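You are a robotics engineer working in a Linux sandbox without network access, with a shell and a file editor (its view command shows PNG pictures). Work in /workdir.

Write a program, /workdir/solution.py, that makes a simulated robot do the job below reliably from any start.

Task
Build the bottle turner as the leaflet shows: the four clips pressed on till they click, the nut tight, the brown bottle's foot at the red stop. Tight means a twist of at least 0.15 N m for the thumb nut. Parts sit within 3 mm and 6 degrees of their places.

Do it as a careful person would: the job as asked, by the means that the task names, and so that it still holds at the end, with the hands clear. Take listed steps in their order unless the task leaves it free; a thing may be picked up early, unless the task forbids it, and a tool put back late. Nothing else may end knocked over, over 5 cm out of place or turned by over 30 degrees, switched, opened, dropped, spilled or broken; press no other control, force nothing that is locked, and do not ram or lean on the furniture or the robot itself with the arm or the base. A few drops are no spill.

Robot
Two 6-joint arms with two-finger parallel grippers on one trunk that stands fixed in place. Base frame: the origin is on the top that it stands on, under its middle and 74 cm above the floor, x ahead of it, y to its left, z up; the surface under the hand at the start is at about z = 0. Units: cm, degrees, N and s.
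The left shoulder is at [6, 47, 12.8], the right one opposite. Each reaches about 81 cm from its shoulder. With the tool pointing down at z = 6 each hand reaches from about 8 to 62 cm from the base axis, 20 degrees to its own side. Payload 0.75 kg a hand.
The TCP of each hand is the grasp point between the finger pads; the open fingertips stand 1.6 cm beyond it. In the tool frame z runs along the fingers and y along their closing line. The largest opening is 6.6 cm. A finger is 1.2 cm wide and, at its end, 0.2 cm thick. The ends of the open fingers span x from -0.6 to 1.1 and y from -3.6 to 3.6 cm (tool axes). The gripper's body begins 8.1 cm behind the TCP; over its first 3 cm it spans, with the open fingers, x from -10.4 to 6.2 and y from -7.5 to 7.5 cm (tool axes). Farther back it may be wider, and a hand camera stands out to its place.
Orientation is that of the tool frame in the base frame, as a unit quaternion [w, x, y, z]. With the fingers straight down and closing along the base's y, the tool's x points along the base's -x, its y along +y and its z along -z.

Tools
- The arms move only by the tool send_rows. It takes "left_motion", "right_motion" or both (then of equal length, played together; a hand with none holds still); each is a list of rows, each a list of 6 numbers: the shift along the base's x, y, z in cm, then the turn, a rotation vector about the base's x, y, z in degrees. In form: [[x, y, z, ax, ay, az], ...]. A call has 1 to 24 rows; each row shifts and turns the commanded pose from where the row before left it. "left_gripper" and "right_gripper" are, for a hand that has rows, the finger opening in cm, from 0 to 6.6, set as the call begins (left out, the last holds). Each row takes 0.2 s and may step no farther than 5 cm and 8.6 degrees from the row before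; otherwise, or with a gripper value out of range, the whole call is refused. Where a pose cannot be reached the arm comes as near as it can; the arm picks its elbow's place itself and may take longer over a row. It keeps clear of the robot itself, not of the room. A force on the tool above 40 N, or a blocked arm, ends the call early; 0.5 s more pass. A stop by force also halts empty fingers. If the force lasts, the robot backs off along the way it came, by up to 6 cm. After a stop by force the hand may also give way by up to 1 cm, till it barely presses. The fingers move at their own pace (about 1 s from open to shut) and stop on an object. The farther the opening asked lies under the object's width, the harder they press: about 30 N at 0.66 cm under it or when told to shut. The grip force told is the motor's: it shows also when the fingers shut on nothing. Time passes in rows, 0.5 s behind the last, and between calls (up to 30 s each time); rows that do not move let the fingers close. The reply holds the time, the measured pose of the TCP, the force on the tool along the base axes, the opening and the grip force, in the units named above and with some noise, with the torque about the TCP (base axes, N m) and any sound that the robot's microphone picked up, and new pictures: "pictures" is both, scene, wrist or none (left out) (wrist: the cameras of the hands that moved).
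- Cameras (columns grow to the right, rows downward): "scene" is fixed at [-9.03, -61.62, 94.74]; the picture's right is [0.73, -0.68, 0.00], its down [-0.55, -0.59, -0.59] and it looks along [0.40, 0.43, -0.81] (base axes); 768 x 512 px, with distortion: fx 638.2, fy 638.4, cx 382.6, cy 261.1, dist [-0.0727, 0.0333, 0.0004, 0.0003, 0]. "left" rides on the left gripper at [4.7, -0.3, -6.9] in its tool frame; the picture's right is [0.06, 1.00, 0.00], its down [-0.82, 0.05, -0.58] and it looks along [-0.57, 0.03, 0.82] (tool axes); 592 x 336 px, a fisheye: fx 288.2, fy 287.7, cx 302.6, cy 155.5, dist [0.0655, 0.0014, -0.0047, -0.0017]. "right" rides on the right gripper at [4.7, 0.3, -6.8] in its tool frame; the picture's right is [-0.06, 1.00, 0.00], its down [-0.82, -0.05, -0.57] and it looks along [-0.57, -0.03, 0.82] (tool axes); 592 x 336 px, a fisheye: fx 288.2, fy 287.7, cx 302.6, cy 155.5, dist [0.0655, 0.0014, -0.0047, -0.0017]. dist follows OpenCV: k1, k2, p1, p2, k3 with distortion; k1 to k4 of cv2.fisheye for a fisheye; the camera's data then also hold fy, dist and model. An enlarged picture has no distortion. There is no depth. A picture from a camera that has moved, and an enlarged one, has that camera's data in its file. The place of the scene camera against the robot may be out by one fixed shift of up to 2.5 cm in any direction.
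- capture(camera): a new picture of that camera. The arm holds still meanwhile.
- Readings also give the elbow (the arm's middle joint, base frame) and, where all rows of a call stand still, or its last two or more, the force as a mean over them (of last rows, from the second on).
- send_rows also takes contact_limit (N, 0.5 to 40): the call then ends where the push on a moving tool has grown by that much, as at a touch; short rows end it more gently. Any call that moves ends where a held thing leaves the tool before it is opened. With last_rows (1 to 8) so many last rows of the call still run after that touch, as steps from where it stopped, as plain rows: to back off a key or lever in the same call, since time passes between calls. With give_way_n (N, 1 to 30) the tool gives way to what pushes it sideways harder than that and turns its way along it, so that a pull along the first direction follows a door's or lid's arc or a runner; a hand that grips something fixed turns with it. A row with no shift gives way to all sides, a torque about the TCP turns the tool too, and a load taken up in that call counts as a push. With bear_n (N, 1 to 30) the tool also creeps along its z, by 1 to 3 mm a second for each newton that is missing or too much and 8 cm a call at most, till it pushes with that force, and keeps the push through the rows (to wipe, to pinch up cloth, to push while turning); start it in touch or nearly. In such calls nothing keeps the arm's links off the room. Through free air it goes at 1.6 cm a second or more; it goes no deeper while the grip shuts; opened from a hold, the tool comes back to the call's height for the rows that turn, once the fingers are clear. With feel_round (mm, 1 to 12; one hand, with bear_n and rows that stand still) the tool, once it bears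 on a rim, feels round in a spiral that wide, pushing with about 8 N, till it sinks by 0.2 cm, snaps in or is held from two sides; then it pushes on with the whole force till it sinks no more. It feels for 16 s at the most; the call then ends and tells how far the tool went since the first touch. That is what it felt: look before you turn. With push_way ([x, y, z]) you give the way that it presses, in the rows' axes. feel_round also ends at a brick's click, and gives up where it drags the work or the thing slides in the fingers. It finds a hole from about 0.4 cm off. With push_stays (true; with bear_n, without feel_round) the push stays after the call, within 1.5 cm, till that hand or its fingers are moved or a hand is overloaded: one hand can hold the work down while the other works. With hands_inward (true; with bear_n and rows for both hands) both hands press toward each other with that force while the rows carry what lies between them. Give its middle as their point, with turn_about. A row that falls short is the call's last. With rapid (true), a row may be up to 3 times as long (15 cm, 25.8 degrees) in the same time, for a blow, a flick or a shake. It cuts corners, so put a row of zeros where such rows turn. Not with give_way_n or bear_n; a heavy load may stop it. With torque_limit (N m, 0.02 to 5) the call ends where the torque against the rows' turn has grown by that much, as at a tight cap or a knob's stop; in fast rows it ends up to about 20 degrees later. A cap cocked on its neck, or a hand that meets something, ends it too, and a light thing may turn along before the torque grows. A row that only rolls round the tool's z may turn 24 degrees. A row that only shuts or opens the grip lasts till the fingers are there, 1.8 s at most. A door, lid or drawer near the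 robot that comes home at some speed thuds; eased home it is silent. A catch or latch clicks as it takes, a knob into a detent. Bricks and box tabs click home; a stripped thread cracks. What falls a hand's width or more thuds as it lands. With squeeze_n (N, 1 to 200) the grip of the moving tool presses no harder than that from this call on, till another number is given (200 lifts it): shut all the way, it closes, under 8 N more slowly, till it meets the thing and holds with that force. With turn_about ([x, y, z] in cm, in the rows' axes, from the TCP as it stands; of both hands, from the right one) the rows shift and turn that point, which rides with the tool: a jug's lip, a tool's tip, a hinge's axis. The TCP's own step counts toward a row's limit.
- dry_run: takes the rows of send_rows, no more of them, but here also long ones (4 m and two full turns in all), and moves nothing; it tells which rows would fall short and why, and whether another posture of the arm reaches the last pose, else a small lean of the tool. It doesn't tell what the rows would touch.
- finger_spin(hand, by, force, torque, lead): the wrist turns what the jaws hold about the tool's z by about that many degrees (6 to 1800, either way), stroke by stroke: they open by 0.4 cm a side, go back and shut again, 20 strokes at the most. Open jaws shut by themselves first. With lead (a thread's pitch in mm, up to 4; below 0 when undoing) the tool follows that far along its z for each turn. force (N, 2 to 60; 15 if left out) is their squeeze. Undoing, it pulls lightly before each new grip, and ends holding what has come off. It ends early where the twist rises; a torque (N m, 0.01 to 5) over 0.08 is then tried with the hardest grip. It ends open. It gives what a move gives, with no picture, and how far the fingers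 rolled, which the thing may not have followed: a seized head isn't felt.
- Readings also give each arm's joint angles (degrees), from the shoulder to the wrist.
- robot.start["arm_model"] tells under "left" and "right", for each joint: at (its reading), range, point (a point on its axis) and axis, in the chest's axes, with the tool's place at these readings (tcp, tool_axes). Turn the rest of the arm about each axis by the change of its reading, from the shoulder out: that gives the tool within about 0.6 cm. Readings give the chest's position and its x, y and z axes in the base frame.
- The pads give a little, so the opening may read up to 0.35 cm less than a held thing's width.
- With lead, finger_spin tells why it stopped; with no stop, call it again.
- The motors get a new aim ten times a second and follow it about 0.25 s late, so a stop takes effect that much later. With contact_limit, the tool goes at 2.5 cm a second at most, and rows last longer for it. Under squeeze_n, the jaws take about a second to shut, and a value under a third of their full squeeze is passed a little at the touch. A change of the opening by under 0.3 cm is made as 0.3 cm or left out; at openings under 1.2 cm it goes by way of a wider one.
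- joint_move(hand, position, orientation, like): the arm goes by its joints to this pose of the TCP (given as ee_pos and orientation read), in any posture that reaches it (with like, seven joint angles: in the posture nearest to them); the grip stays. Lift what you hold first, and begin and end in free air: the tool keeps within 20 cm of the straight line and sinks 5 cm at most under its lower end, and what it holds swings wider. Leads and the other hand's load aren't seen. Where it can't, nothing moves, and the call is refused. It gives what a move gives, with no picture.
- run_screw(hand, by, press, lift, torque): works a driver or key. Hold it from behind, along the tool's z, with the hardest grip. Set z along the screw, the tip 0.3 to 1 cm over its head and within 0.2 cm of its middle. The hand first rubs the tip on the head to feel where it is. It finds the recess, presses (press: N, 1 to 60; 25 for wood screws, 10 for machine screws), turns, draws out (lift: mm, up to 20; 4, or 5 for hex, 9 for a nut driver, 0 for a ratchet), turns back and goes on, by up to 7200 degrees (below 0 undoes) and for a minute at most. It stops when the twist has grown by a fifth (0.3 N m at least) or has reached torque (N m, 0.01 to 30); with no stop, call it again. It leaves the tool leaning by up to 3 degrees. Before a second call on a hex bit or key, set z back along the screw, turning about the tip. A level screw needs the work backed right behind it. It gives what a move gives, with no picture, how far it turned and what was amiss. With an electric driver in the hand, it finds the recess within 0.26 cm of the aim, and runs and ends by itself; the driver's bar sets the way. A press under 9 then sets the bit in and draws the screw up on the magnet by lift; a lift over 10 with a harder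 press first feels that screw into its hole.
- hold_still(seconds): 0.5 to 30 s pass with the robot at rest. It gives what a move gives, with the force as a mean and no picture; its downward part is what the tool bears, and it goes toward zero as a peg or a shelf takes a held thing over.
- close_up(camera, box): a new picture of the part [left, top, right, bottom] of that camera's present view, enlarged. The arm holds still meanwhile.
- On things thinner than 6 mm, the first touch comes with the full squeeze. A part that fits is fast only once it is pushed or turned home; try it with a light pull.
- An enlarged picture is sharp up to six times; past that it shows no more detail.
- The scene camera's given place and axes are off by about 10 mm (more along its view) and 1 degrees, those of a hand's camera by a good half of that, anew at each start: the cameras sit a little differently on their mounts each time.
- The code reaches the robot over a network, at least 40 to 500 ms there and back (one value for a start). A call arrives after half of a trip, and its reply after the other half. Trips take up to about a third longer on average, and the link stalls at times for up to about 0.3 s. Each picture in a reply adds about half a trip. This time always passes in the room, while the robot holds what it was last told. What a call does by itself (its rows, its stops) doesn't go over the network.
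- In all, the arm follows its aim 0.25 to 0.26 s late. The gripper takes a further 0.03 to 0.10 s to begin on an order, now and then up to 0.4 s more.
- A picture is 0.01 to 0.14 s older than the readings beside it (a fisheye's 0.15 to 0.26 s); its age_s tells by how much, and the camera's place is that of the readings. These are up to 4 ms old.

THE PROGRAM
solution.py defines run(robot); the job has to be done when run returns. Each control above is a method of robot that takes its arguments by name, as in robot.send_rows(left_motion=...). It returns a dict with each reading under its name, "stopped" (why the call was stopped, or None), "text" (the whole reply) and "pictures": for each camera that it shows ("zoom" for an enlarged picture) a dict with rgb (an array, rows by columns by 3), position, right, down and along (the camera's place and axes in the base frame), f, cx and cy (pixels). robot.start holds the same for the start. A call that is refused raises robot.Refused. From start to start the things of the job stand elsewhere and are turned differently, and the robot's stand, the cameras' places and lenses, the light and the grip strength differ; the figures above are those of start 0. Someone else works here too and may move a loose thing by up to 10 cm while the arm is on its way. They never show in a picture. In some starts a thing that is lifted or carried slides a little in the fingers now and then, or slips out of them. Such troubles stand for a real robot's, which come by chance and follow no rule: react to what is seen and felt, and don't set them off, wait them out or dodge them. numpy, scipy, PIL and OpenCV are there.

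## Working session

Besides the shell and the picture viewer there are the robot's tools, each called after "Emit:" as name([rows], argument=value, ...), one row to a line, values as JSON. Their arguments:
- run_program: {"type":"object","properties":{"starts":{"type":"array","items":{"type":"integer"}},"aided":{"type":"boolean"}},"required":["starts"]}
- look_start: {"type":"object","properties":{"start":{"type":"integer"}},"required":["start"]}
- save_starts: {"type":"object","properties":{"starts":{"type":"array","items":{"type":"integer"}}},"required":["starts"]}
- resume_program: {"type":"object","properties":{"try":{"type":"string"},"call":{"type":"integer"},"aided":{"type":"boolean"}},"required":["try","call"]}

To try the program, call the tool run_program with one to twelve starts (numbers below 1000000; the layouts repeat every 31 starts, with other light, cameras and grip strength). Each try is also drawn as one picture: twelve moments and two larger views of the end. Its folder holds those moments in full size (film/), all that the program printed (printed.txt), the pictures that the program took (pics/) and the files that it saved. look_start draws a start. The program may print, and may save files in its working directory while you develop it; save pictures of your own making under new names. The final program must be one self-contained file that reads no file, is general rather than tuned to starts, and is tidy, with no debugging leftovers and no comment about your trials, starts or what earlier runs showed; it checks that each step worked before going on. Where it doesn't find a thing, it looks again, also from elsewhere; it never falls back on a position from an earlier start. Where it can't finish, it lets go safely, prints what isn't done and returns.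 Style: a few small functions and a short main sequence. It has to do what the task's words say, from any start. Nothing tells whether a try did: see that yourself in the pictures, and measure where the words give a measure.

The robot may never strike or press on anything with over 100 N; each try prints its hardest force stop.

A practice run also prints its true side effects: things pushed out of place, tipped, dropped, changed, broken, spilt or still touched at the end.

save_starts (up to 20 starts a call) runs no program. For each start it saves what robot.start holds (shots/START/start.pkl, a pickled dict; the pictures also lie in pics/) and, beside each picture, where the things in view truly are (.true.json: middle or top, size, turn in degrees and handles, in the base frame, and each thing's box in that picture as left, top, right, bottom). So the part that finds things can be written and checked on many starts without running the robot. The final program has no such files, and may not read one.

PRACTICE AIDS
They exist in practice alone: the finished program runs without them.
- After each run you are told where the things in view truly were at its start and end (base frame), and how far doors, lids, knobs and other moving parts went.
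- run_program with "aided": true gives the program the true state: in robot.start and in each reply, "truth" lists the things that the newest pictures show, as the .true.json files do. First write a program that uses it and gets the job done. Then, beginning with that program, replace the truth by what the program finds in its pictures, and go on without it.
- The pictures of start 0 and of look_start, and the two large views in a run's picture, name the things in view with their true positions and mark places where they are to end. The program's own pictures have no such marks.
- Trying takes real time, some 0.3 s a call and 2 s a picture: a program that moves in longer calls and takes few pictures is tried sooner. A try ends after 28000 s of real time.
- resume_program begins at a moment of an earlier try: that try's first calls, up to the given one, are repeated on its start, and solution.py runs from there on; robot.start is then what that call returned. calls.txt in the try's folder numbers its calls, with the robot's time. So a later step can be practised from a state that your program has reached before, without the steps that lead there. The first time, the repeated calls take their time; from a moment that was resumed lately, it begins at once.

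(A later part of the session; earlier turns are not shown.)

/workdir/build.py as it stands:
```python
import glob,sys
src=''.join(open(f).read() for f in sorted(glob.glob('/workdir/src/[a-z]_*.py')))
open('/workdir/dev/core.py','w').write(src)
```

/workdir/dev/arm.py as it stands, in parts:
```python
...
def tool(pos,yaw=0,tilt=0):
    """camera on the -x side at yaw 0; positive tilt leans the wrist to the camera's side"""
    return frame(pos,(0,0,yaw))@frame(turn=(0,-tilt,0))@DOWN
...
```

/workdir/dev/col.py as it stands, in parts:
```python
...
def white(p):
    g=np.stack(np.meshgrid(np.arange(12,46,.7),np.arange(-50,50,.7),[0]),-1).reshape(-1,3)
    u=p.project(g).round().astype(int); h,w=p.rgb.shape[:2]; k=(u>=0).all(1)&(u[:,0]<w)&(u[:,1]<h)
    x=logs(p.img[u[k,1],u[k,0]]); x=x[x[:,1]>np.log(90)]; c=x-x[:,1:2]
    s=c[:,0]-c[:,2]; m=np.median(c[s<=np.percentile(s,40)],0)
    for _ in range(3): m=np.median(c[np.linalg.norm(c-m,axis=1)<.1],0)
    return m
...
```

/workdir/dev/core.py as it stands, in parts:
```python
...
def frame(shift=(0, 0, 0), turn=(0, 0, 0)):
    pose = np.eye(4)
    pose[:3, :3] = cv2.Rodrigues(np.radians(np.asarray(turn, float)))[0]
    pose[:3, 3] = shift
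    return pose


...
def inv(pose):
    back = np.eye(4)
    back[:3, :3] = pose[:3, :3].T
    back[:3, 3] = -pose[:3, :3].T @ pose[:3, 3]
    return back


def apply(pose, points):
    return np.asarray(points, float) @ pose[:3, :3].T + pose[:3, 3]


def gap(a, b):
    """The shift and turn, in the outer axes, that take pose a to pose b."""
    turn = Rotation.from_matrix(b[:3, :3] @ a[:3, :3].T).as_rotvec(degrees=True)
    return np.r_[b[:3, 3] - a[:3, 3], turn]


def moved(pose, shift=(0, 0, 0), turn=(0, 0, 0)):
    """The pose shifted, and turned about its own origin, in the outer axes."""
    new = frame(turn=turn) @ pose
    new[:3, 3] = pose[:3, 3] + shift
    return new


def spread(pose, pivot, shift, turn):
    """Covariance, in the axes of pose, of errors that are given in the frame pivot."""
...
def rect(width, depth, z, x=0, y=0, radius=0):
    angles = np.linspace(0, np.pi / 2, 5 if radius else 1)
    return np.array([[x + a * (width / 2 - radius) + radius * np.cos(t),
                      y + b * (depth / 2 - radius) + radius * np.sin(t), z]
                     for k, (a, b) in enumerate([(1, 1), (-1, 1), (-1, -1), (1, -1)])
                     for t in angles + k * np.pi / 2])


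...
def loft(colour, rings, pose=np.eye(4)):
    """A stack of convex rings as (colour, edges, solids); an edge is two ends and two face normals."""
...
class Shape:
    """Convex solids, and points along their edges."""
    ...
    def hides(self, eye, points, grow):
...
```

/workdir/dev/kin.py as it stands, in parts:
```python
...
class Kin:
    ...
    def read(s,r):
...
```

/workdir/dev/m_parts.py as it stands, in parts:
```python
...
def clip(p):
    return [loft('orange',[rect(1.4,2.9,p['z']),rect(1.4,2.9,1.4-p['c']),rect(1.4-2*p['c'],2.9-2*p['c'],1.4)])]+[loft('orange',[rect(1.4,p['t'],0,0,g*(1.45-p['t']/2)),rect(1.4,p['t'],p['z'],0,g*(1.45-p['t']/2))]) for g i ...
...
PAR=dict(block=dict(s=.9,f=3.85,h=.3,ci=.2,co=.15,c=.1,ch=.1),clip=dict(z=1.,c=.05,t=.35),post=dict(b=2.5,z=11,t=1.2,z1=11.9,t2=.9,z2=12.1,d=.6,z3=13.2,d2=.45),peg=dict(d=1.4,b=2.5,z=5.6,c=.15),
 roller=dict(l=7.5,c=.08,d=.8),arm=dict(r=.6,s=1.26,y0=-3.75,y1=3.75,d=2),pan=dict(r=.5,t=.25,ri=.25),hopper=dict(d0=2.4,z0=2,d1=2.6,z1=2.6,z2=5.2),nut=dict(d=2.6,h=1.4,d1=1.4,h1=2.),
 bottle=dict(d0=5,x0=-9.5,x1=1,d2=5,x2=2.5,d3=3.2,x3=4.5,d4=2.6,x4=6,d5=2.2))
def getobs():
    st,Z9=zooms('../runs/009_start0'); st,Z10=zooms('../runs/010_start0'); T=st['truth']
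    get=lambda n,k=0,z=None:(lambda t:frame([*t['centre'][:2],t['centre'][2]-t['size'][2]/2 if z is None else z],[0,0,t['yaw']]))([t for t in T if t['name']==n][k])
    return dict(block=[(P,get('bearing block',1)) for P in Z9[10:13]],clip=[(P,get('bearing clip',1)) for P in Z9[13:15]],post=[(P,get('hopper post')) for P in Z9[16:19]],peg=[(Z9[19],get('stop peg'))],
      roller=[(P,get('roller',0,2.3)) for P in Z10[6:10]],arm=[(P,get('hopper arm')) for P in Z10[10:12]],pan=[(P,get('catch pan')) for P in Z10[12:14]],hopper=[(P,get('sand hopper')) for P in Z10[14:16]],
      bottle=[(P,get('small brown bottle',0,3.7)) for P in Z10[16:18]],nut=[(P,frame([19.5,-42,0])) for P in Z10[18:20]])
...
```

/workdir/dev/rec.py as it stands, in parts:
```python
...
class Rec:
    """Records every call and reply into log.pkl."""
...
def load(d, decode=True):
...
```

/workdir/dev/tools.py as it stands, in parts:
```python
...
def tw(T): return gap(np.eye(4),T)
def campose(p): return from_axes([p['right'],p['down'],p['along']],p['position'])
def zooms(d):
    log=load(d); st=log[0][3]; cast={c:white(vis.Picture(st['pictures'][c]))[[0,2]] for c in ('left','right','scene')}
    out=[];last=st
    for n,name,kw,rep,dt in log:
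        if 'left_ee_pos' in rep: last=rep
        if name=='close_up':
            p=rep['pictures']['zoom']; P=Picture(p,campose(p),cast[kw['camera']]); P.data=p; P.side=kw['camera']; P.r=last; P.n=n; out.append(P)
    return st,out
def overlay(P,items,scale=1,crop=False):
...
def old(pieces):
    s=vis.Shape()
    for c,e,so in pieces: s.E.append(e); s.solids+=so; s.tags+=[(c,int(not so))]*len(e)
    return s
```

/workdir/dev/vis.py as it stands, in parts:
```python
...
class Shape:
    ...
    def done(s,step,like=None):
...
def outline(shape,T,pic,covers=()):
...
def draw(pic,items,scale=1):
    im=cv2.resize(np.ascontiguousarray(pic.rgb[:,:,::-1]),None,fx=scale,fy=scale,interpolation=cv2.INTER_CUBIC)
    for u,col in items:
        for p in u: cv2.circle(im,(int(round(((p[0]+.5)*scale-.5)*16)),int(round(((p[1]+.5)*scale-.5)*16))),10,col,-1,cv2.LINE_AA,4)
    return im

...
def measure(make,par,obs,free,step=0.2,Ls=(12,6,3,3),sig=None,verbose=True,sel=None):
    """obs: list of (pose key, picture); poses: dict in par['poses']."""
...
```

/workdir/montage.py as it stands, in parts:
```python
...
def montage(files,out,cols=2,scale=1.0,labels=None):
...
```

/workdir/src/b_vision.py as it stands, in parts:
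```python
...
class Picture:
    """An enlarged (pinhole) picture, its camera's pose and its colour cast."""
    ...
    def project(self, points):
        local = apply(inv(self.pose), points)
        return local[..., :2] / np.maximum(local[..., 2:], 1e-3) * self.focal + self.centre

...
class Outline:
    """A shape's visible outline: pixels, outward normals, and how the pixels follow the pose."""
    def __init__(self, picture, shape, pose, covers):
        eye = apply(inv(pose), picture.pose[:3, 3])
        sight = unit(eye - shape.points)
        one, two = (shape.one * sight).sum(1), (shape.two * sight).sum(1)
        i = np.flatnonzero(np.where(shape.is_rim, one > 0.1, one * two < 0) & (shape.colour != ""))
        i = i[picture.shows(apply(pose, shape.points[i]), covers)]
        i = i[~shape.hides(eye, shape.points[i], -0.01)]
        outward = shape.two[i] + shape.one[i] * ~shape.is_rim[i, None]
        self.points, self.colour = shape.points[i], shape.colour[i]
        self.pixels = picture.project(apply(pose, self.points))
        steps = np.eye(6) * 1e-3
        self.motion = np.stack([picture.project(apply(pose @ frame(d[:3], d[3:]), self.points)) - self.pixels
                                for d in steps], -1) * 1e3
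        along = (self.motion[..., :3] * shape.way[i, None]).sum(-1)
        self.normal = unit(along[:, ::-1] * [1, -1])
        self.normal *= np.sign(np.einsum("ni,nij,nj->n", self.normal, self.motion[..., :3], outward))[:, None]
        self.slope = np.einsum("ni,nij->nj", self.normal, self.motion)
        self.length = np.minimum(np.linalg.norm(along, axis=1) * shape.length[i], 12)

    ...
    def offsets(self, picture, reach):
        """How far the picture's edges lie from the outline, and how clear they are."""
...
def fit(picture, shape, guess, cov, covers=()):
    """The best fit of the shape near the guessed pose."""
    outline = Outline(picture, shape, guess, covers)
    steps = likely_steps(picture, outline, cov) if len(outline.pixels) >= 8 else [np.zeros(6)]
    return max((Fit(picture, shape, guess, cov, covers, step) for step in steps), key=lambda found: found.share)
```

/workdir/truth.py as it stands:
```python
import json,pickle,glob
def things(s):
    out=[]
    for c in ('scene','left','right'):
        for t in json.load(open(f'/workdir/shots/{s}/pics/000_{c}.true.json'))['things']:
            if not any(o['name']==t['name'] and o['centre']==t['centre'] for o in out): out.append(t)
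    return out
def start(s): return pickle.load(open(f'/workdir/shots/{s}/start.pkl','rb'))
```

View /workdir/tmp/m.png

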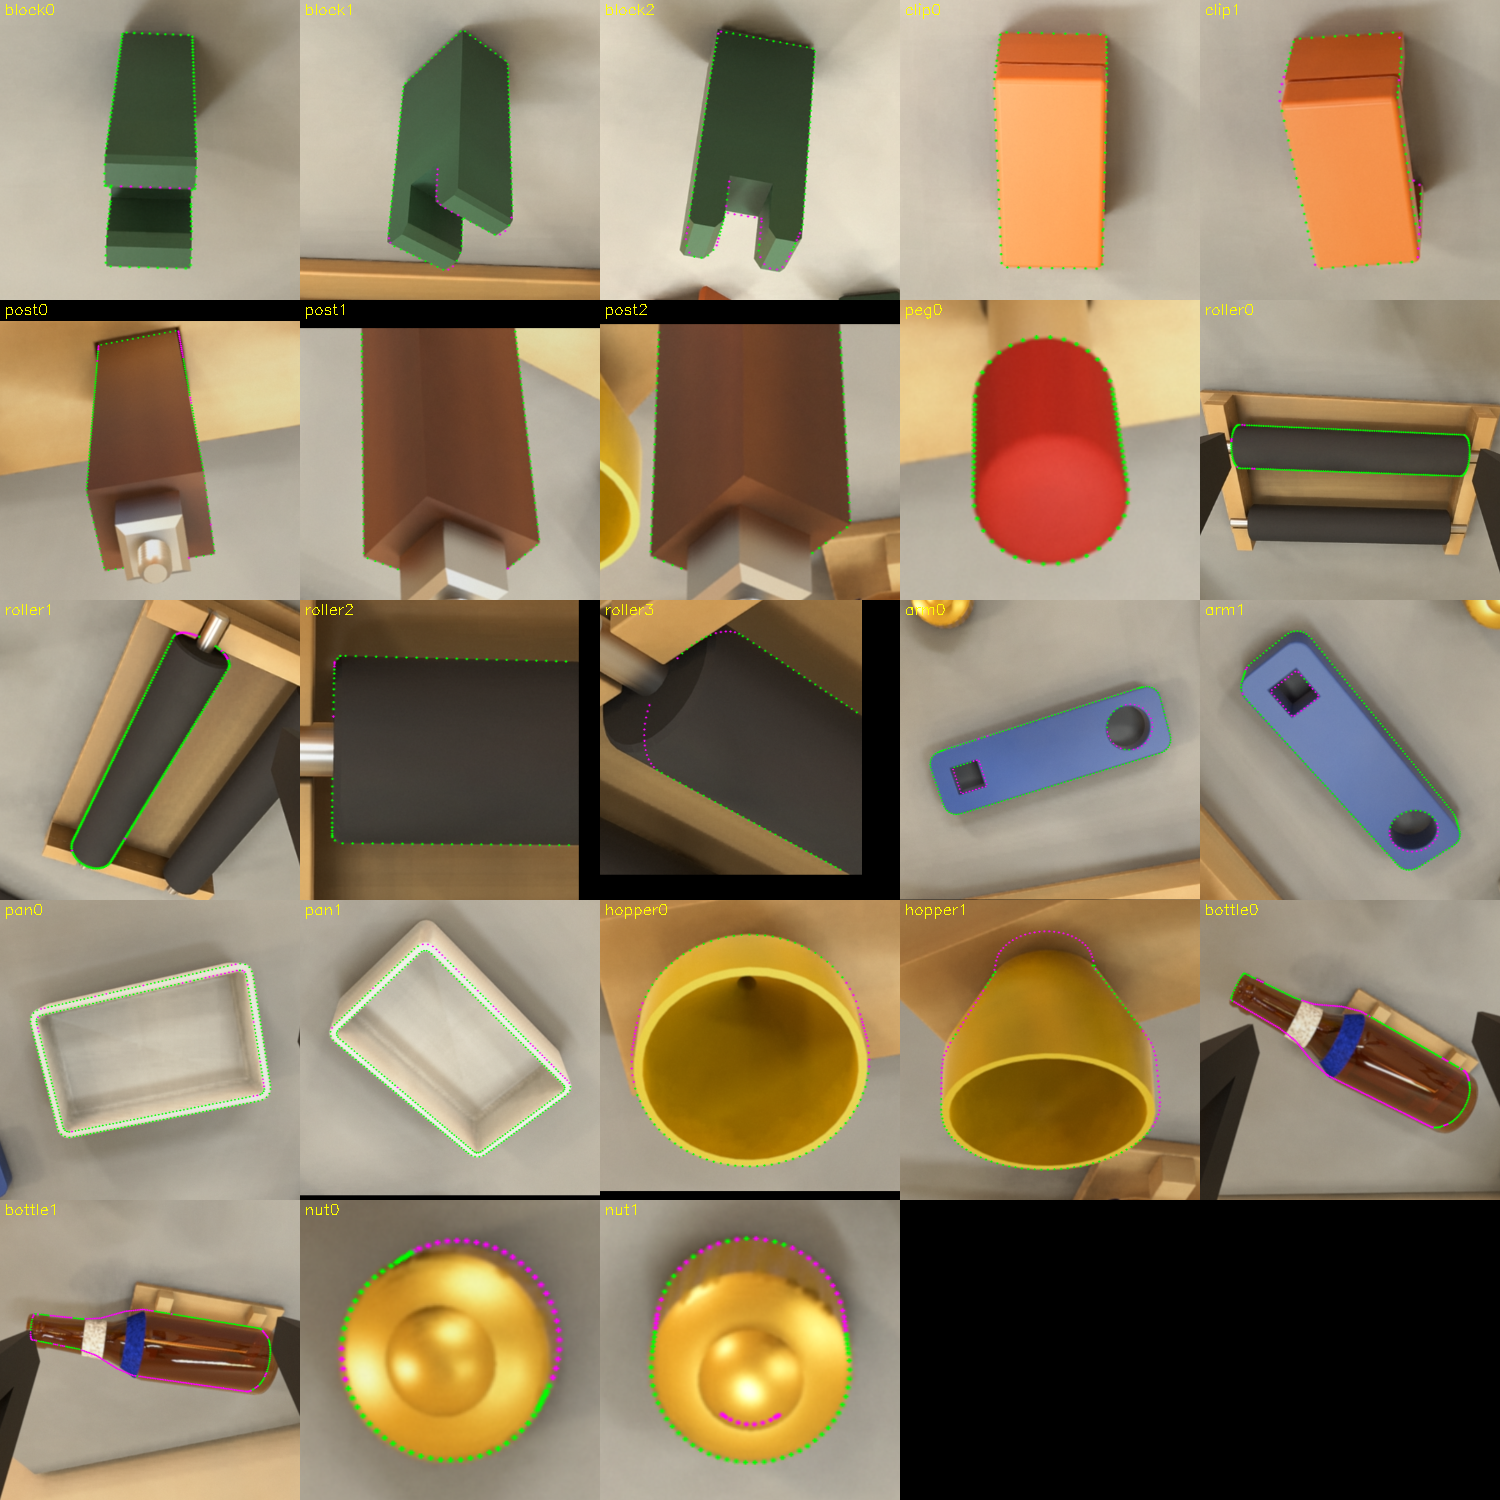

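```bash
cd /workdir/dev; cat > m_parts2.py <<'E'
from m_parts import *
import m_parts
O=getobs(); poses=pickle.load(open('../tmp/poses.pkl','rb')); ims=[];lab=[]
PAR['hopper']=dict(d0=2.5,z0=2.4,d1=2.8,z1=2.7,z2=5.5); PAR['nut']=dict(d=2.4,h=1.3,d1=1.2,h1=1.9)
PAR['bottle']=dict(d0=5,x0=-9.6,x1=1,d2=5,x2=2.2,d3=3.2,x3=4.2,d4=2.7,x4=6,d5=2.2)
for k in sys.argv[1:]:
    obs=[(j,vis.Picture(P.data)) for j,(P,T) in enumerate(O[k])]
    par=dict(PAR[k]); par['poses']={j:poses[k,j] for j,_ in obs}
    if k=='roller': par['poses'][3]=frame(gap(O[k][2][1],poses[k,2])[:3])@O[k][3][1]
    if k=='bottle':
        for j,(P,T) in enumerate(O[k]): par['poses'][j]=T+np.pad(np.array([[1.2],[.9],[-.3]]),((0,1),(3,0)))
    mk=lambda p:old(getattr(m_parts,k)(p))
    if k in('roller','bottle'): vis.measure(mk,par,obs,[],step=.1,Ls=(25,15,8),sig=[2,2,2,1,1,1],verbose=False)
    print(k,end=' '); vis.measure(mk,par,obs,list(PAR[k]),step=.1,Ls=(14,10,6,4,3,3),sig=[2,2,2,1,1,1])
    sh=mk(par).done(.1)
    for j,pic in obs:
        u=vis.outline(sh,par['poses'][j],pic)[1]; im=vis.draw(pic,[(u,(255,0,255))],1); c=(u.min(0)+u.max(0))/2; h=(u.max(0)-u.min(0)).max()/2*1.1+10
        ims.append(cv2.warpAffine(im,np.array([[1,0,h-c[0]],[0,1,h-c[1]]])*375/2/h,(375,375),flags=cv2.INTER_CUBIC)); lab.append(k)
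montage(ims,'../tmp/m.png',4,1,lab)
E
python3 m_parts2.py block clip post peg roller arm pan hopper bottle nut
```

```text
block median res 0.08 n 872 {'s': 0.869, 'f': 3.809, 'h': 0.209, 'ci': 0.157, 'co': 0.097, 'c': 0.035, 'ch': 0.015}
clip Traceback (most recent call last):
  File "/workdir/dev/m_parts2.py", line 14, in <module>
    print(k,end=' '); vis.measure(mk,par,obs,list(PAR[k]),step=.1,Ls=(14,10,6,4,3,3),sig=[2,2,2,1,1,1])
                      ~~~~~~~~~~~^^^^^^^^^^^^^^^^^^^^^^^^^^^^^^^^^^^^^^^^^^^^^^^^^^^^^^^^^^^^^^^^^^^^^^
  File "/workdir/dev/vis.py", line 110, in measure
    off,ok=scan(pic,u,n,L)
           ~~~~^^^^^^^^^^^
  File "/workdir/dev/vis.py", line 90, in scan
    C=C+cv2.remap(pic.img,p[...,0],p[...,1],cv2.INTER_LINEAR,borderMode=cv2.BORDER_REPLICATE)/3
        ~~~~~~~~~^^^^^^^^^^^^^^^^^^^^^^^^^^^^^^^^^^^^^^^^^^^^^^^^^^^^^^^^^^^^^^^^^^^^^^^^^^^^
cv2.error: OpenCV(4.12.0) /io/opencv/modules/imgproc/src/imgwarp.cpp:1703: error: (-215:Assertion failed) !_map1.empty() in function 'remap'
```

View /workdir/tmp/m.png

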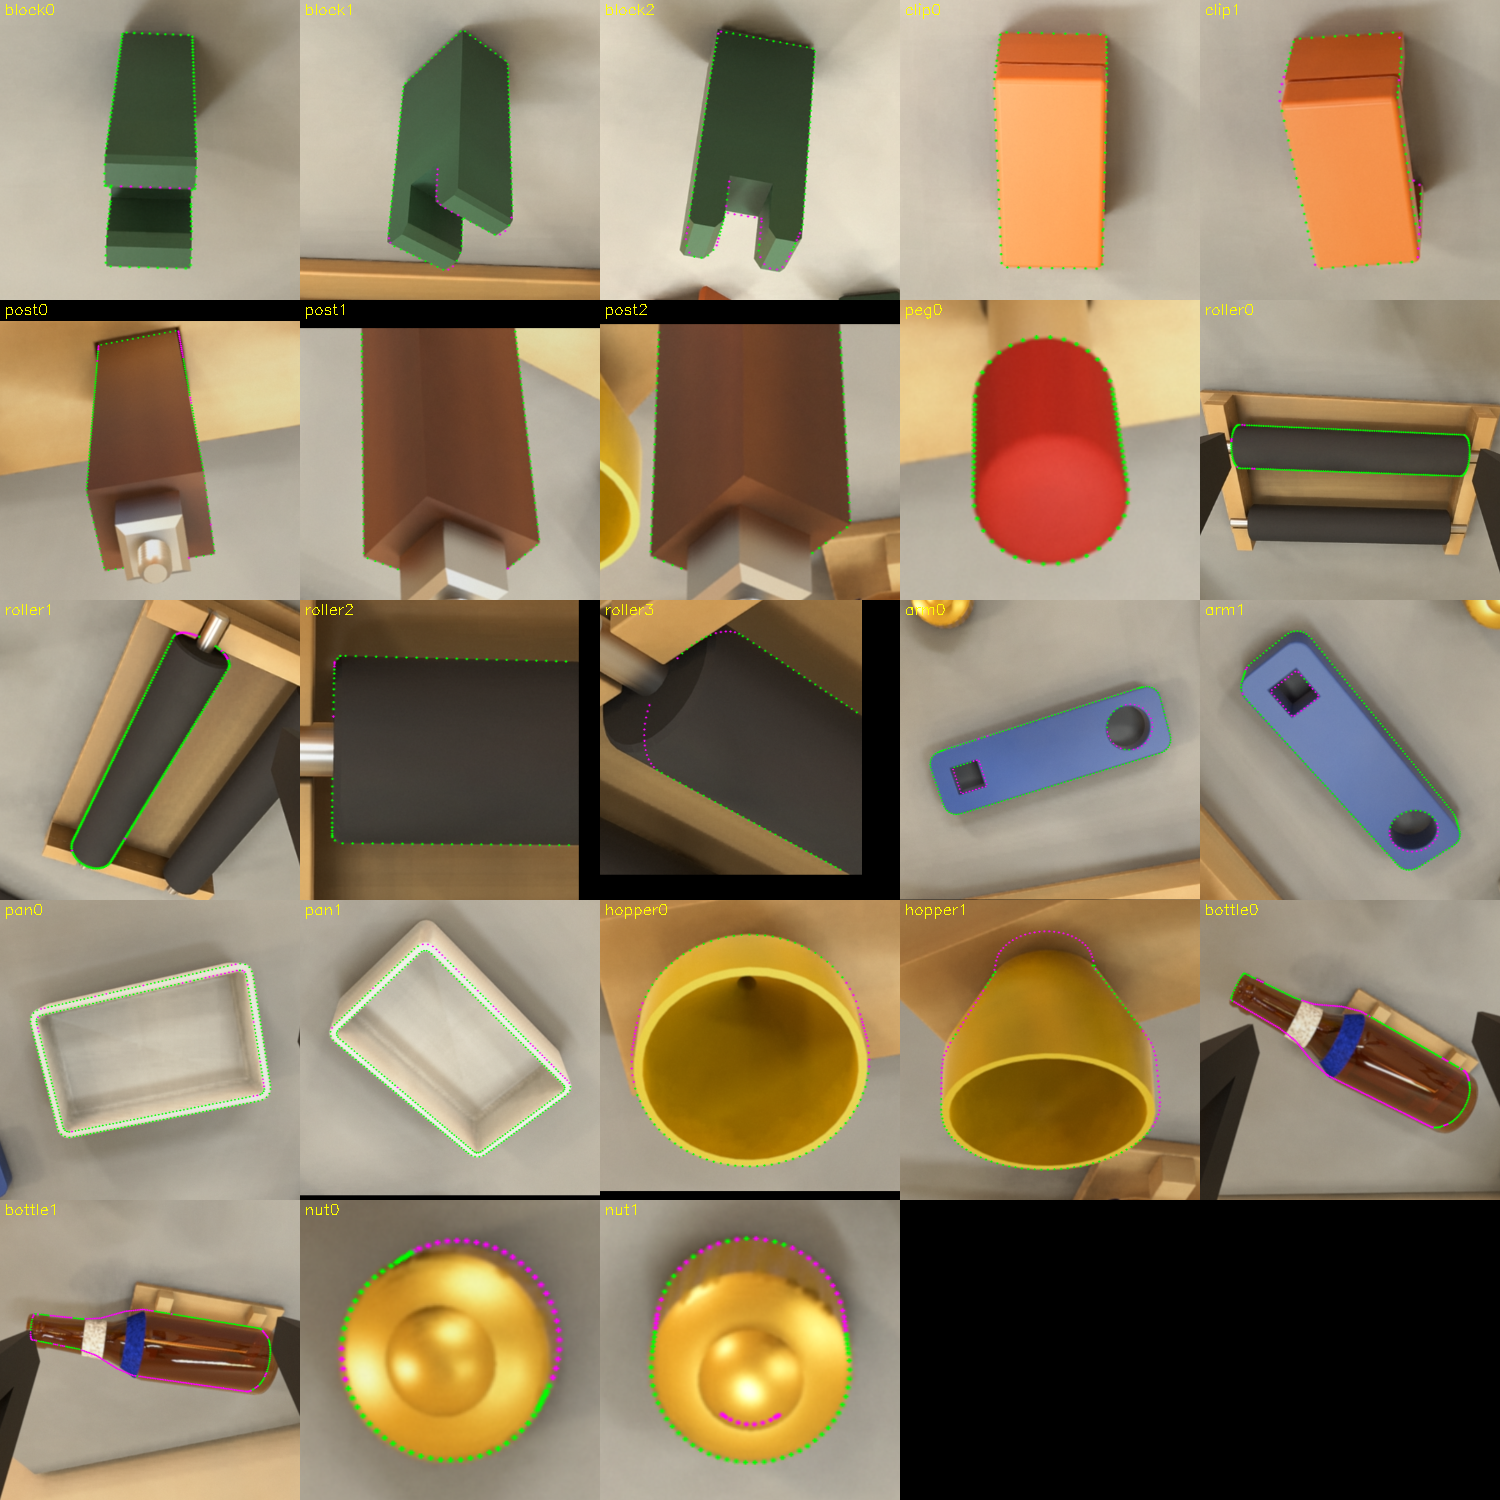

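```bash
cd /workdir/dev; sed -i "s/vis.measure(mk,par,obs,list(PAR\[k\])/vis.measure(mk,par,obs,[q for q in PAR[k] if q not in ('c','ch')]/" m_parts2.py; for k in clip post peg roller arm pan; do python3 m_parts2.py $k 2>&1 | tail -1; done;  python3 m_parts2.py hopper bottle nut post 2>&1 | tail -4
```

```text
clip median res 0.42 n 483 {'z': 1.121, 't': 0.24}
post median res 0.09 n 1115 {'b': 1.574, 'z': 11.037, 't': 1.207, 'z1': 11.99, 't2': 0.902, 'z2': 12.145, 'd': 0.597, 'z3': 13.307, 'd2': 0.366}
peg median res 0.15 n 203 {'d': 1.395, 'b': 3.535, 'z': 5.917}
roller median res 0.13 n 1519 {'l': 7.605, 'd': 0.803}
arm median res 0.17 n 1035 {'r': 0.59, 's': 1.326, 'y0': -3.862, 'y1': 3.662, 'd': 1.95}
pan median res 0.18 n 2036 {'r': 0.434, 't': 0.278, 'ri': 0.218}
hopper median res 0.15 n 570 {'d0': 2.787, 'z0': 2.599, 'd1': 2.862, 'z1': 2.636, 'z2': 4.795}
bottle median res 0.22 n 1073 {'d0': 3.197, 'x0': -9.208, 'x1': 0.947, 'd2': 5.472, 'x2': 1.951, 'd3': 3.386, 'x3': 3.718, 'd4': 2.476, 'x4': 8.764, 'd5': 2.702}
nut median res 0.24 n 303 {'d': 2.499, 'h': 1.277, 'd1': 1.627, 'h1': 1.838}
post median res 0.09 n 1115 {'b': 1.574, 'z': 11.037, 't': 1.207, 'z1': 11.99, 't2': 0.902, 'z2': 12.145, 'd': 0.597, 'z3': 13.307, 'd2': 0.366}
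```

View /workdir/tmp/m.png

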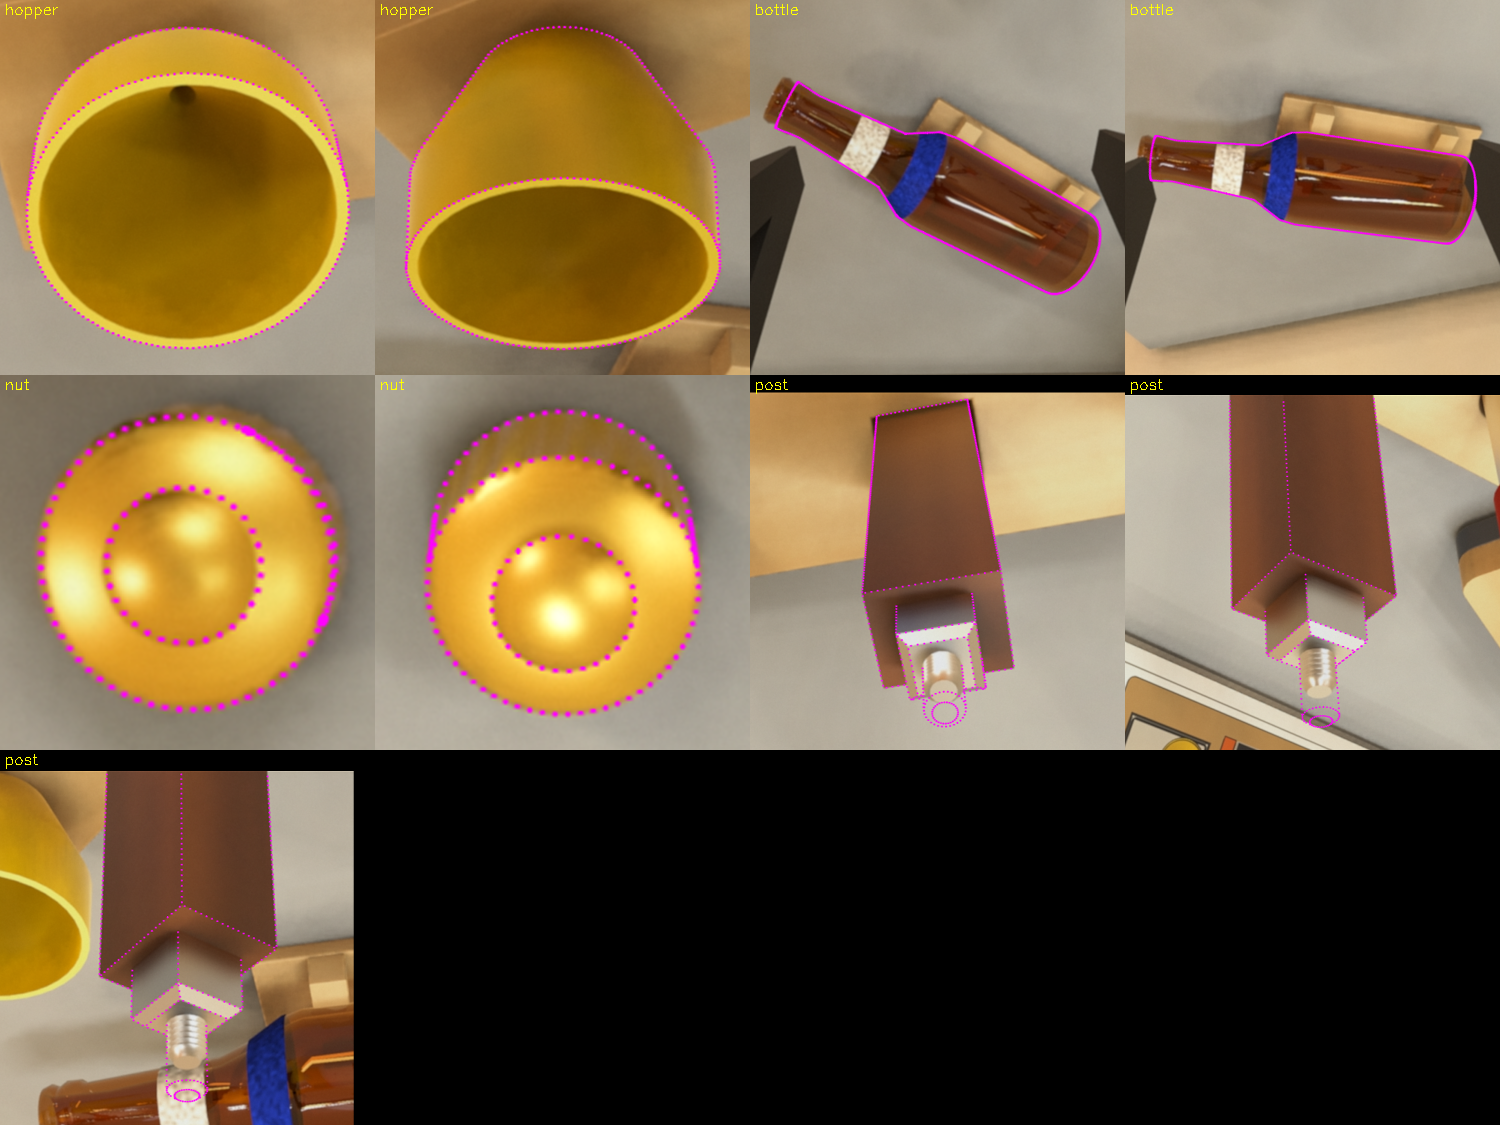

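```bash
cd /workdir; python3 - <<'E'
s=open('src/b_vision.py').read()
a=s.index("        i = i[~shape.hides(eye, shape.points[i], -0.01)]"); b=s.index("        self.points, self.colour")
s=s[:a]+'''        outward = shape.two + shape.one * ~shape.is_rim[:, None]
        beyond = 30 * (shape.points[i] + 0.03 * outward[i] - eye) + eye
        i = i[~shape.hides(eye, np.where(shape.is_rim[i, None], shape.points[i], beyond), -0.01)]
'''+s[b:]
s=s.replace("self.motion[..., :3], outward))","self.motion[..., :3], outward[i]))")
s=s.replace("self.points, self.colour = shape.points[i], shape.colour[i]","self.index, self.points, self.colour = i, shape.points[i], shape.colour[i]")
open('src/b_vision.py','w').write(s)
E
python3 build.py; cd dev; cat >> tools.py <<'E'
def param_fit(make,par,free,obs,rounds=(8,6,4,3,3),psig=.3):
    """obs: list of dict(P,T,guess,cov,arg,key); poses shared by key. Gauss-Newton over parameters and poses."""
    keys=sorted({o['key'] for o in obs}); par0=dict(par); n=len(free); pose={o['key']:o['T'] for o in obs}; first={o['key']:o for o in obs}
    for reach in rounds:
        cache={}; rows=[]
        for o in obs:
            a=o.get('arg')
            if a not in cache: cache[a]=[make(par,a)]+[make({**par,f:par[f]+1e-4},a) for f in free]
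            S=cache[a]; T=pose[o['key']]; ol=Outline(o['P'],S[0],T,o.get('covers',()))
            if len(ol.pixels)<8: continue
            off,cl=ol.offsets(o['P'],reach); J=np.zeros((len(off),n+6*len(keys))); k=keys.index(o['key']); J[:,n+6*k:n+6*k+6]=ol.slope
            for j,s in enumerate(S[1:]):
                if s.points.shape==S[0].points.shape: J[:,j]=(ol.slope[:,:3]*(s.points-S[0].points)[ol.index]).sum(1)*1e4
            rows.append((J,off,cl*ol.length/max(ol.length.sum(),100)*80))
        J,off,w=(np.concatenate(x) for x in zip(*rows)); H0=np.zeros((J.shape[1],)*2); d=np.zeros(J.shape[1]); H0[:n,:n]=np.eye(n)/psig**2; d[:n]=[par[f]-par0[f] for f in free]
        for k,key in enumerate(keys): sl=slice(n+6*k,n+6*k+6); H0[sl,sl]=np.linalg.inv(first[key]['cov']); d[sl]=tw(inv(first[key]['guess'])@pose[key])
        x=np.zeros(J.shape[1])
        for sc in np.maximum(reach*np.array([.7,.35,.2,.1]),.6):
            pull=J.T*w/(1+((off-J@x)/sc)**2); C=np.linalg.inv(H0+pull@J); x=C@(pull@off-H0@d)
        for j,f in enumerate(free): par[f]+=x[j]
        for k,key in enumerate(keys): pose[key]=pose[key]@frame(x[n+6*k:n+6*k+3],x[n+6*k+3:n+6*k+6])
    for o in obs: o['T']=pose[o['key']]
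    print('median res %.2f'%np.median(abs(off-J@x)[w>0]),{f:'%.3f+-%.3f'%(par[f],C[j,j]**.5) for j,f in enumerate(free)})
def pinhole(p,f=220,size=592):
    V=vis.Picture(p); g=np.stack(np.meshgrid(np.arange(size),np.arange(size)),-1); X=np.dstack([(g-[size/2,size*.35])/f,np.ones((size,size))])
    u=V.project(apply(V.T,X)).astype(np.float32); return dict(p,rgb=cv2.remap(V.rgb,u[...,0],u[...,1],cv2.INTER_CUBIC,borderMode=cv2.BORDER_REPLICATE),f=f,cx=size/2,cy=size*.35)
E
cat > m_finger2.py <<'E'
from tools import *
from kin import Kin
from truth import start
def make(p,w):
    pieces=[]
    for g in (1,-1):
        rings=[rect(x1-x0,y1-y0,z,(x0+x1)/2,g*(w/2+(y0+y1)/2)) for z,x0,x1,y0,y1 in ((-3,p['X0'],p['X1'],p['Y0'],p['Y1']),(p['z'],p['x0'],p['x1'],p['y0'],p['y1']))]
        pieces.append(loft('black',rings))
    s=Shape(.1037,*pieces); s.colour[s.points[:,2]<-2.7]=''; return s
par=dict(z=1.6,x0=-.4,x1=.6,y0=0,y1=.13,X0=-1.9,X1=2.1,Y0=.35,Y1=2)
obs=[]
def add(P,st,side,w,key):
    M=inv(Kin(st,side).T0)@campose(st['pictures'][side]); P.pose=M; cov=spread(np.eye(4),M,.4,.6)
    obs.append(dict(P=P,guess=np.eye(4),cov=cov,arg=round(w,2),key=key))
for d,ks in (('009_start0',(0,1,2,3,5,6,7,8)),('010_start0',(1,2,4,5))):
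    st,Z=zooms('../runs/'+d)
    for k in ks: add(Z[k],st,Z[k].side,Z[k].r[Z[k].side+'_gripper_width'],(0,Z[k].side))
nz=len(obs)
for s in range(1,40):
    st=start(s)
    for side in ('left','right'):
        p=pinhole(st['pictures'][side],260,480); P=Picture(p,np.eye(4),white(vis.Picture(st['pictures'][side]))[[0,2]]); P.data=p; add(P,st,side,6.6,(s,side))
for rnd in range(2):
    sh=[]
    for o in obs:
        F=fit(o['P'],make(par,o['arg']),o['guess'],o['cov']); o['T']=F.pose; sh.append(F.share)
    print(np.array(sh))
    param_fit(make,par,list(par),obs,(8,6,4,3,3,3))
D=np.array([tw(inv(o['P'].pose)@inv(o['T'])@o['P'].pose) for o in obs[nz:]]); print(D.mean(0),D.std(0))
print(np.array([o['P'].pose[:3,3] for o in obs[nz:]]).std(0))
montage([overlay(o['P'],[(make(par,o['arg']),o['T'])],1)[100:480] for o in obs[2:nz:4]+obs[nz:nz+3]],'../tmp/m.png',3,.85)
E
python3 m_finger2.py
```

```text
[0.64 0.5  0.45 0.36 0.58 0.53 0.52 0.41 0.47 0.53 0.51 0.53 0.61 0.58 0.61 0.62 0.61 0.63 0.48 0.53 0.57 0.57 0.53 0.56 0.65 0.56 0.54 0.57 0.51 0.73 0.57 0.58 0.5  0.4  0.54 0.57 0.34 0.53 0.56
 0.54 0.57 0.55 0.57 0.56 0.56 0.63 0.47 0.58 0.5  0.64 0.57 0.63 0.63 0.59 0.57 0.62 0.55 0.54 0.57 0.67 0.56 0.54 0.58 0.54 0.55 0.6  0.55 0.53 0.58 0.53 0.57 0.54 0.56 0.41 0.53 0.64 0.59 0.42
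 0.54 0.67 0.61 0.63 0.5  0.55 0.55 0.4  0.42 0.54 0.49 0.55]
median res 0.08 {'z': '1.614+-0.046', 'x0': '-0.144+-0.045', 'x1': '0.854+-0.044', 'y0': '-0.005+-0.005', 'y1': '0.165+-0.012', 'X0': '-1.807+-0.047', 'X1': '1.777+-0.045', 'Y0': '0.458+-0.007', 'Y1': '2.188+-0.032'}
[0.93 0.88 0.88 0.82 0.97 1.   1.   0.99 0.96 0.95 0.98 0.97 0.91 0.98 0.94 0.98 0.96 0.99 0.94 0.98 0.95 0.99 0.93 0.98 0.79 0.98 0.94 0.98 0.88 0.93 0.87 0.98 0.93 0.68 0.86 1.   0.67 0.99 0.95
 0.99 0.87 0.99 0.98 1.   0.92 0.99 0.8  0.98 0.93 0.98 0.91 0.99 0.91 0.97 0.87 0.96 0.81 0.95 0.88 0.99 0.88 0.99 0.87 0.98 0.84 0.99 0.91 0.99 0.94 0.97 0.94 0.97 0.89 0.99 0.83 0.99 0.93 0.93
 0.92 0.93 0.9  0.93 0.98 0.99 1.   0.69 0.92 0.99 0.95 0.96]
median res 0.08 {'z': '1.541+-0.046', 'x0': '-0.114+-0.044', 'x1': '0.882+-0.044', 'y0': '-0.006+-0.005', 'y1': '0.165+-0.012', 'X0': '-1.757+-0.047', 'X1': '1.787+-0.045', 'Y0': '0.451+-0.007', 'Y1': '2.161+-0.032'}
[ 0.03  0.01  0.01 -0.02  0.07  0.05] [0.34 0.36 0.69 0.3  0.34 0.36]
[0.06 0.28 0.07]
```

View /workdir/tmp/m.png

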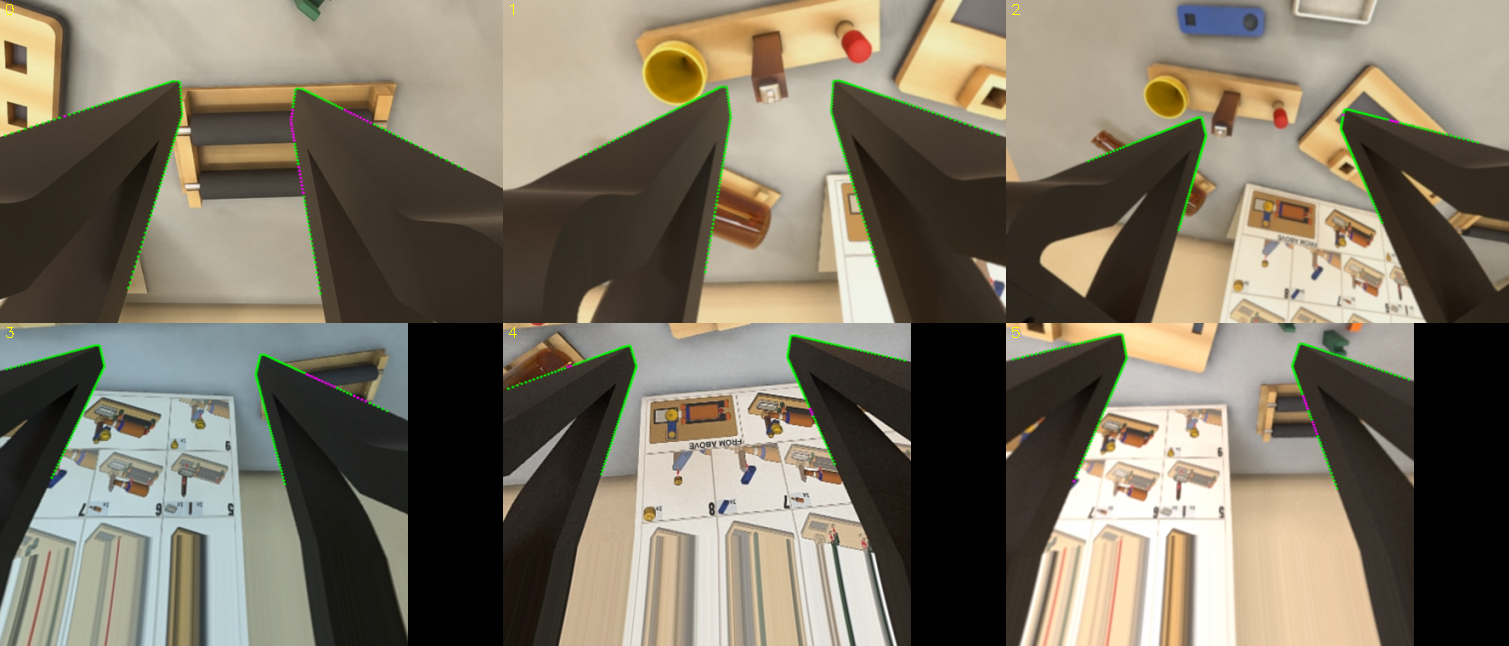

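```bash
cd /workdir
python3 - <<'E'
from truth import *
import numpy as np
R=[]
for s in range(40):
    st=start(s)
    for side in ('left','right'):
        m=st['arm_model'][side]; p=np.array(m['point'])
        R.append([*np.abs(p[1]),*st['chest position'],np.abs(np.array(st['chest axes'])-np.eye(3)).max(),np.linalg.norm(p[3]-p[1]),np.linalg.norm(p[5]-p[3]),np.linalg.norm(m['tcp']-p[5]),np.linalg.norm(np.array(m['tcp'])+st['chest position']-st[side+'_ee_pos'])])
R=np.array(R); np.set_printoptions(precision=3,suppress=True); print(R.min(0));print(R.max(0)); print(st['pictures']['left']['position'],st['pictures']['left']['right'],st['left_orientation'],st['left_ee_pos'],st['pictures']['left'].keys())
E
cat > src/d_arm.py <<'E'


# ---------------------------------------------------------------- the arms


def about_y(angle):
    return frame(turn=(0, angle, 0))


def about_z(angle):
    return frame(turn=(0, 0, angle))


def pointing(place, heading=0, lean=0):
    """A tool pose that points down, then leans its wrist back from the heading, toward its camera."""
    return frame(place) @ about_z(heading) @ about_y(180 - lean)


class Arm:
    """One arm's kinematics, and moves that allow for the friction and sag of its joints."""

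    def __init__(self, robot, side):
        self.robot, self.side = robot, side
        model = robot.start["arm_model"][side]
        chain = np.array([model["point"][k] for k in (1, 3, 5)] + [model["tcp"]])
        self.shoulder = chain[0] + robot.start["chest position"]
        self.links = np.linalg.norm(np.diff(chain, axis=0), axis=1)
        self.note(robot.start)
        self.limits = np.delete(model["range"], 2, 0).T
        self.limits[:, 1:3] += self.joints[1:3] - np.array(model["at"])[[1, 3]]
        self.command = self.reading
        self.lag = np.c_[np.zeros(6), FRICTION]
        self.doubt = np.array([np.diag([0.5, half / 3]) ** 2 for half in FRICTION])

    def forward(self, joints):
        """The poses of the elbow, the wrist and the tool."""
        waist, shoulder, elbow, twist, bend, roll = joints
        upper, fore, hand = (frame((0, 0, length)) for length in self.links)
        at_elbow = frame(self.shoulder) @ about_z(waist) @ about_y(shoulder) @ upper @ about_y(elbow)
        return at_elbow, at_elbow @ fore, at_elbow @ fore @ about_z(twist) @ about_y(bend) @ about_z(roll) @ hand

    def inverse(self, pose):
        """Joint angles for a tool pose; beyond its reach the arm is left straight."""
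        upper, fore, hand = self.links
        wrist = pose[:3, 3] - hand * pose[:3, 2] - self.shoulder
        elbow = np.arccos(np.clip((wrist @ wrist - upper ** 2 - fore ** 2) / (2 * upper * fore), -1, 1))
        shoulder = (np.arctan2(np.hypot(*wrist[:2]), wrist[2])
                    - np.arctan2(fore * np.sin(elbow), upper + fore * np.cos(elbow)))
        waist, shoulder, elbow = np.degrees([np.arctan2(wrist[1], wrist[0]), shoulder, elbow])
        rest = (about_z(waist) @ about_y(shoulder + elbow)).T @ pose
        return np.r_[waist, shoulder, elbow, np.degrees([np.arctan2(rest[1, 2], rest[0, 2]),
                                                         np.arccos(np.clip(rest[2, 2], -1, 1)),
                                                         np.arctan2(rest[2, 1], -rest[2, 0])])]

    def note(self, reply):
        self.reply = reply
        self.reading = frame(reply[self.side + "_ee_pos"])
        self.reading[:3, :3] = Rotation.from_quat(np.roll(reply[self.side + "_orientation"], -1)).as_matrix()
        self.joints = self.inverse(self.reading)
        self.width = reply[self.side + "_gripper_width"]

    def send(self, rows, **options):
        for first in range(0, len(rows), 24):
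            motion = [[float(x) for x in row] for row in rows[first:first + 24]]
            self.note(self.robot.send_rows(**{self.side + "_motion": motion}, **options))
            for row in motion:
                self.command = moved(self.command, row[:3], row[3:])
            if self.reply["stopped"]:
                self.command = self.reading
                break

    def follow(self, path, free=True, **options):
        """Go through joint angles, each commanded ahead by the lag expected for its direction."""
        rows, command, before, last = [], self.command, self.joints, self.joints
        way = np.zeros(6)
        for joints in path:
            way = np.where(abs(joints - last) > 0.03, np.sign(joints - last), way)
            aim = joints + self.lag[:, 0] + way * self.lag[:, 1]
            step = gap(command, self.forward(aim)[2])
            count = int(max(np.linalg.norm(step[:3]) / 4.9, np.linalg.norm(step[3:]) / 8.5)) + 1
            rows += [step / count] * count
            command, last = moved(command, step[:3], step[3:]), joints
        self.send(rows, **options)
        self.doubt += np.diag([1, 0.2]) * ((0.008 * abs(self.joints - before).max() + 0.03) * FRICTION[:, None, None]) ** 2
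        if free and not self.reply["stopped"]:
            self.learn(way, aim - self.joints)

    def learn(self, way, lag):
        for k in np.flatnonzero(way):
            mix = np.array([1, way[k]])
            gain = self.doubt[k] @ mix / (mix @ self.doubt[k] @ mix + (0.03 + 0.06 * FRICTION[k]) ** 2)
            self.lag[k] += gain * (lag[k] - mix @ self.lag[k])
            self.doubt[k] -= np.outer(gain, mix @ self.doubt[k])
        self.lag[:, 1] = self.lag[:, 1].clip(0.2 * FRICTION, 2.5 * FRICTION)
E
cat > src/c_parts.py <<'E'


FRICTION = np.array([0.17, 1.3, 0.45, 0.1, 0.25, 0.1])
E
python3 build.py
cat > solution.py <<'E'
import numpy as np, sys, time, pickle
sys.path.insert(0,'/workdir/dev')
from rec import Rec
from core import *
np.set_printoptions(precision=2,suppress=True,linewidth=200)
def swing(A,T,step=6):
    q=A.inverse(T); n=int(abs(q-A.joints).max()/step)+2
    A.follow([A.joints+(q-A.joints)*k/n for k in range(1,n+1)])
def run(robot):
    robot=Rec(robot); rng=np.random.default_rng(1)
    b=[t for t in robot.start['truth'] if t['name']=='turner base'][0]; B=frame([*b['centre'][:2],0],[0,0,b['yaw']])
    L=Arm(robot,'left');R=Arm(robot,'right'); home={L:pointing([25,35,22],-30),R:pointing([25,-35,24],30)}
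    for A in (L,R): swing(A,home[A])
    for A in (L,R):
        robot.close_up(camera=A.side,box=[60,0,540,336]); n=0
        while n<22:
            p=[rng.uniform(15,40),rng.uniform(-25,25),rng.uniform(18,26) ]; d=B[:3,3]-p; head=np.degrees(np.arctan2(d[1],d[0]))+rng.uniform(-35,35)
            if np.hypot(*d[:2])>24: continue
            if n%2 and p[1]>-12: p[2]-=8
            T=pointing(p,head,rng.uniform(-15,30)); q=A.inverse(T)
            if q[2]<25 or abs(q[5])>150 or q[4]>120 or q[4]<20 or apply(T,[-13,0,-12])[0]>48: continue
            n+=1
            swing(A,moved(A.reading,[0,0,max(0,19-A.reading[2,3])])) if A.inverse(moved(A.reading,[0,0,max(0,19-A.reading[2,3])]))[2]>15 else None
            swing(A,T); e=[gap(A.reading,T)]
            for k in range(3): A.follow([q]); e.append(gap(A.reading,T))
            print(A.side,q.round(0),'err',np.array([np.linalg.norm(x[:2]) for x in e]),np.array([x[2] for x in e]),'o',A.lag[:,0],'h',A.lag[:,1])
            robot.close_up(camera=A.side,box=[60,0,540,336])
        swing(A,pointing([25,A.shoulder[1]*.3,24])); swing(A,home[A])
E
```

```text
[ 6.    47.     0.    -0.01  -0.02  12.78   0.    30.581 29.991 19.971
  0.   ]
[ 6.    47.     0.     0.02   0.03  12.82   0.    30.594 30.007 19.982
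  0.052]
[31.01 21.49 28.82] [-0.06   0.998  0.006] [-0.004, 0.0, 1.0, 0.003] [35.65, 21.89, 21.86] dict_keys(['position', 'right', 'down', 'along', 'f', 'cx', 'cy', 'fy', 'dist', 'model', 'age_s', 'rgb'])
```

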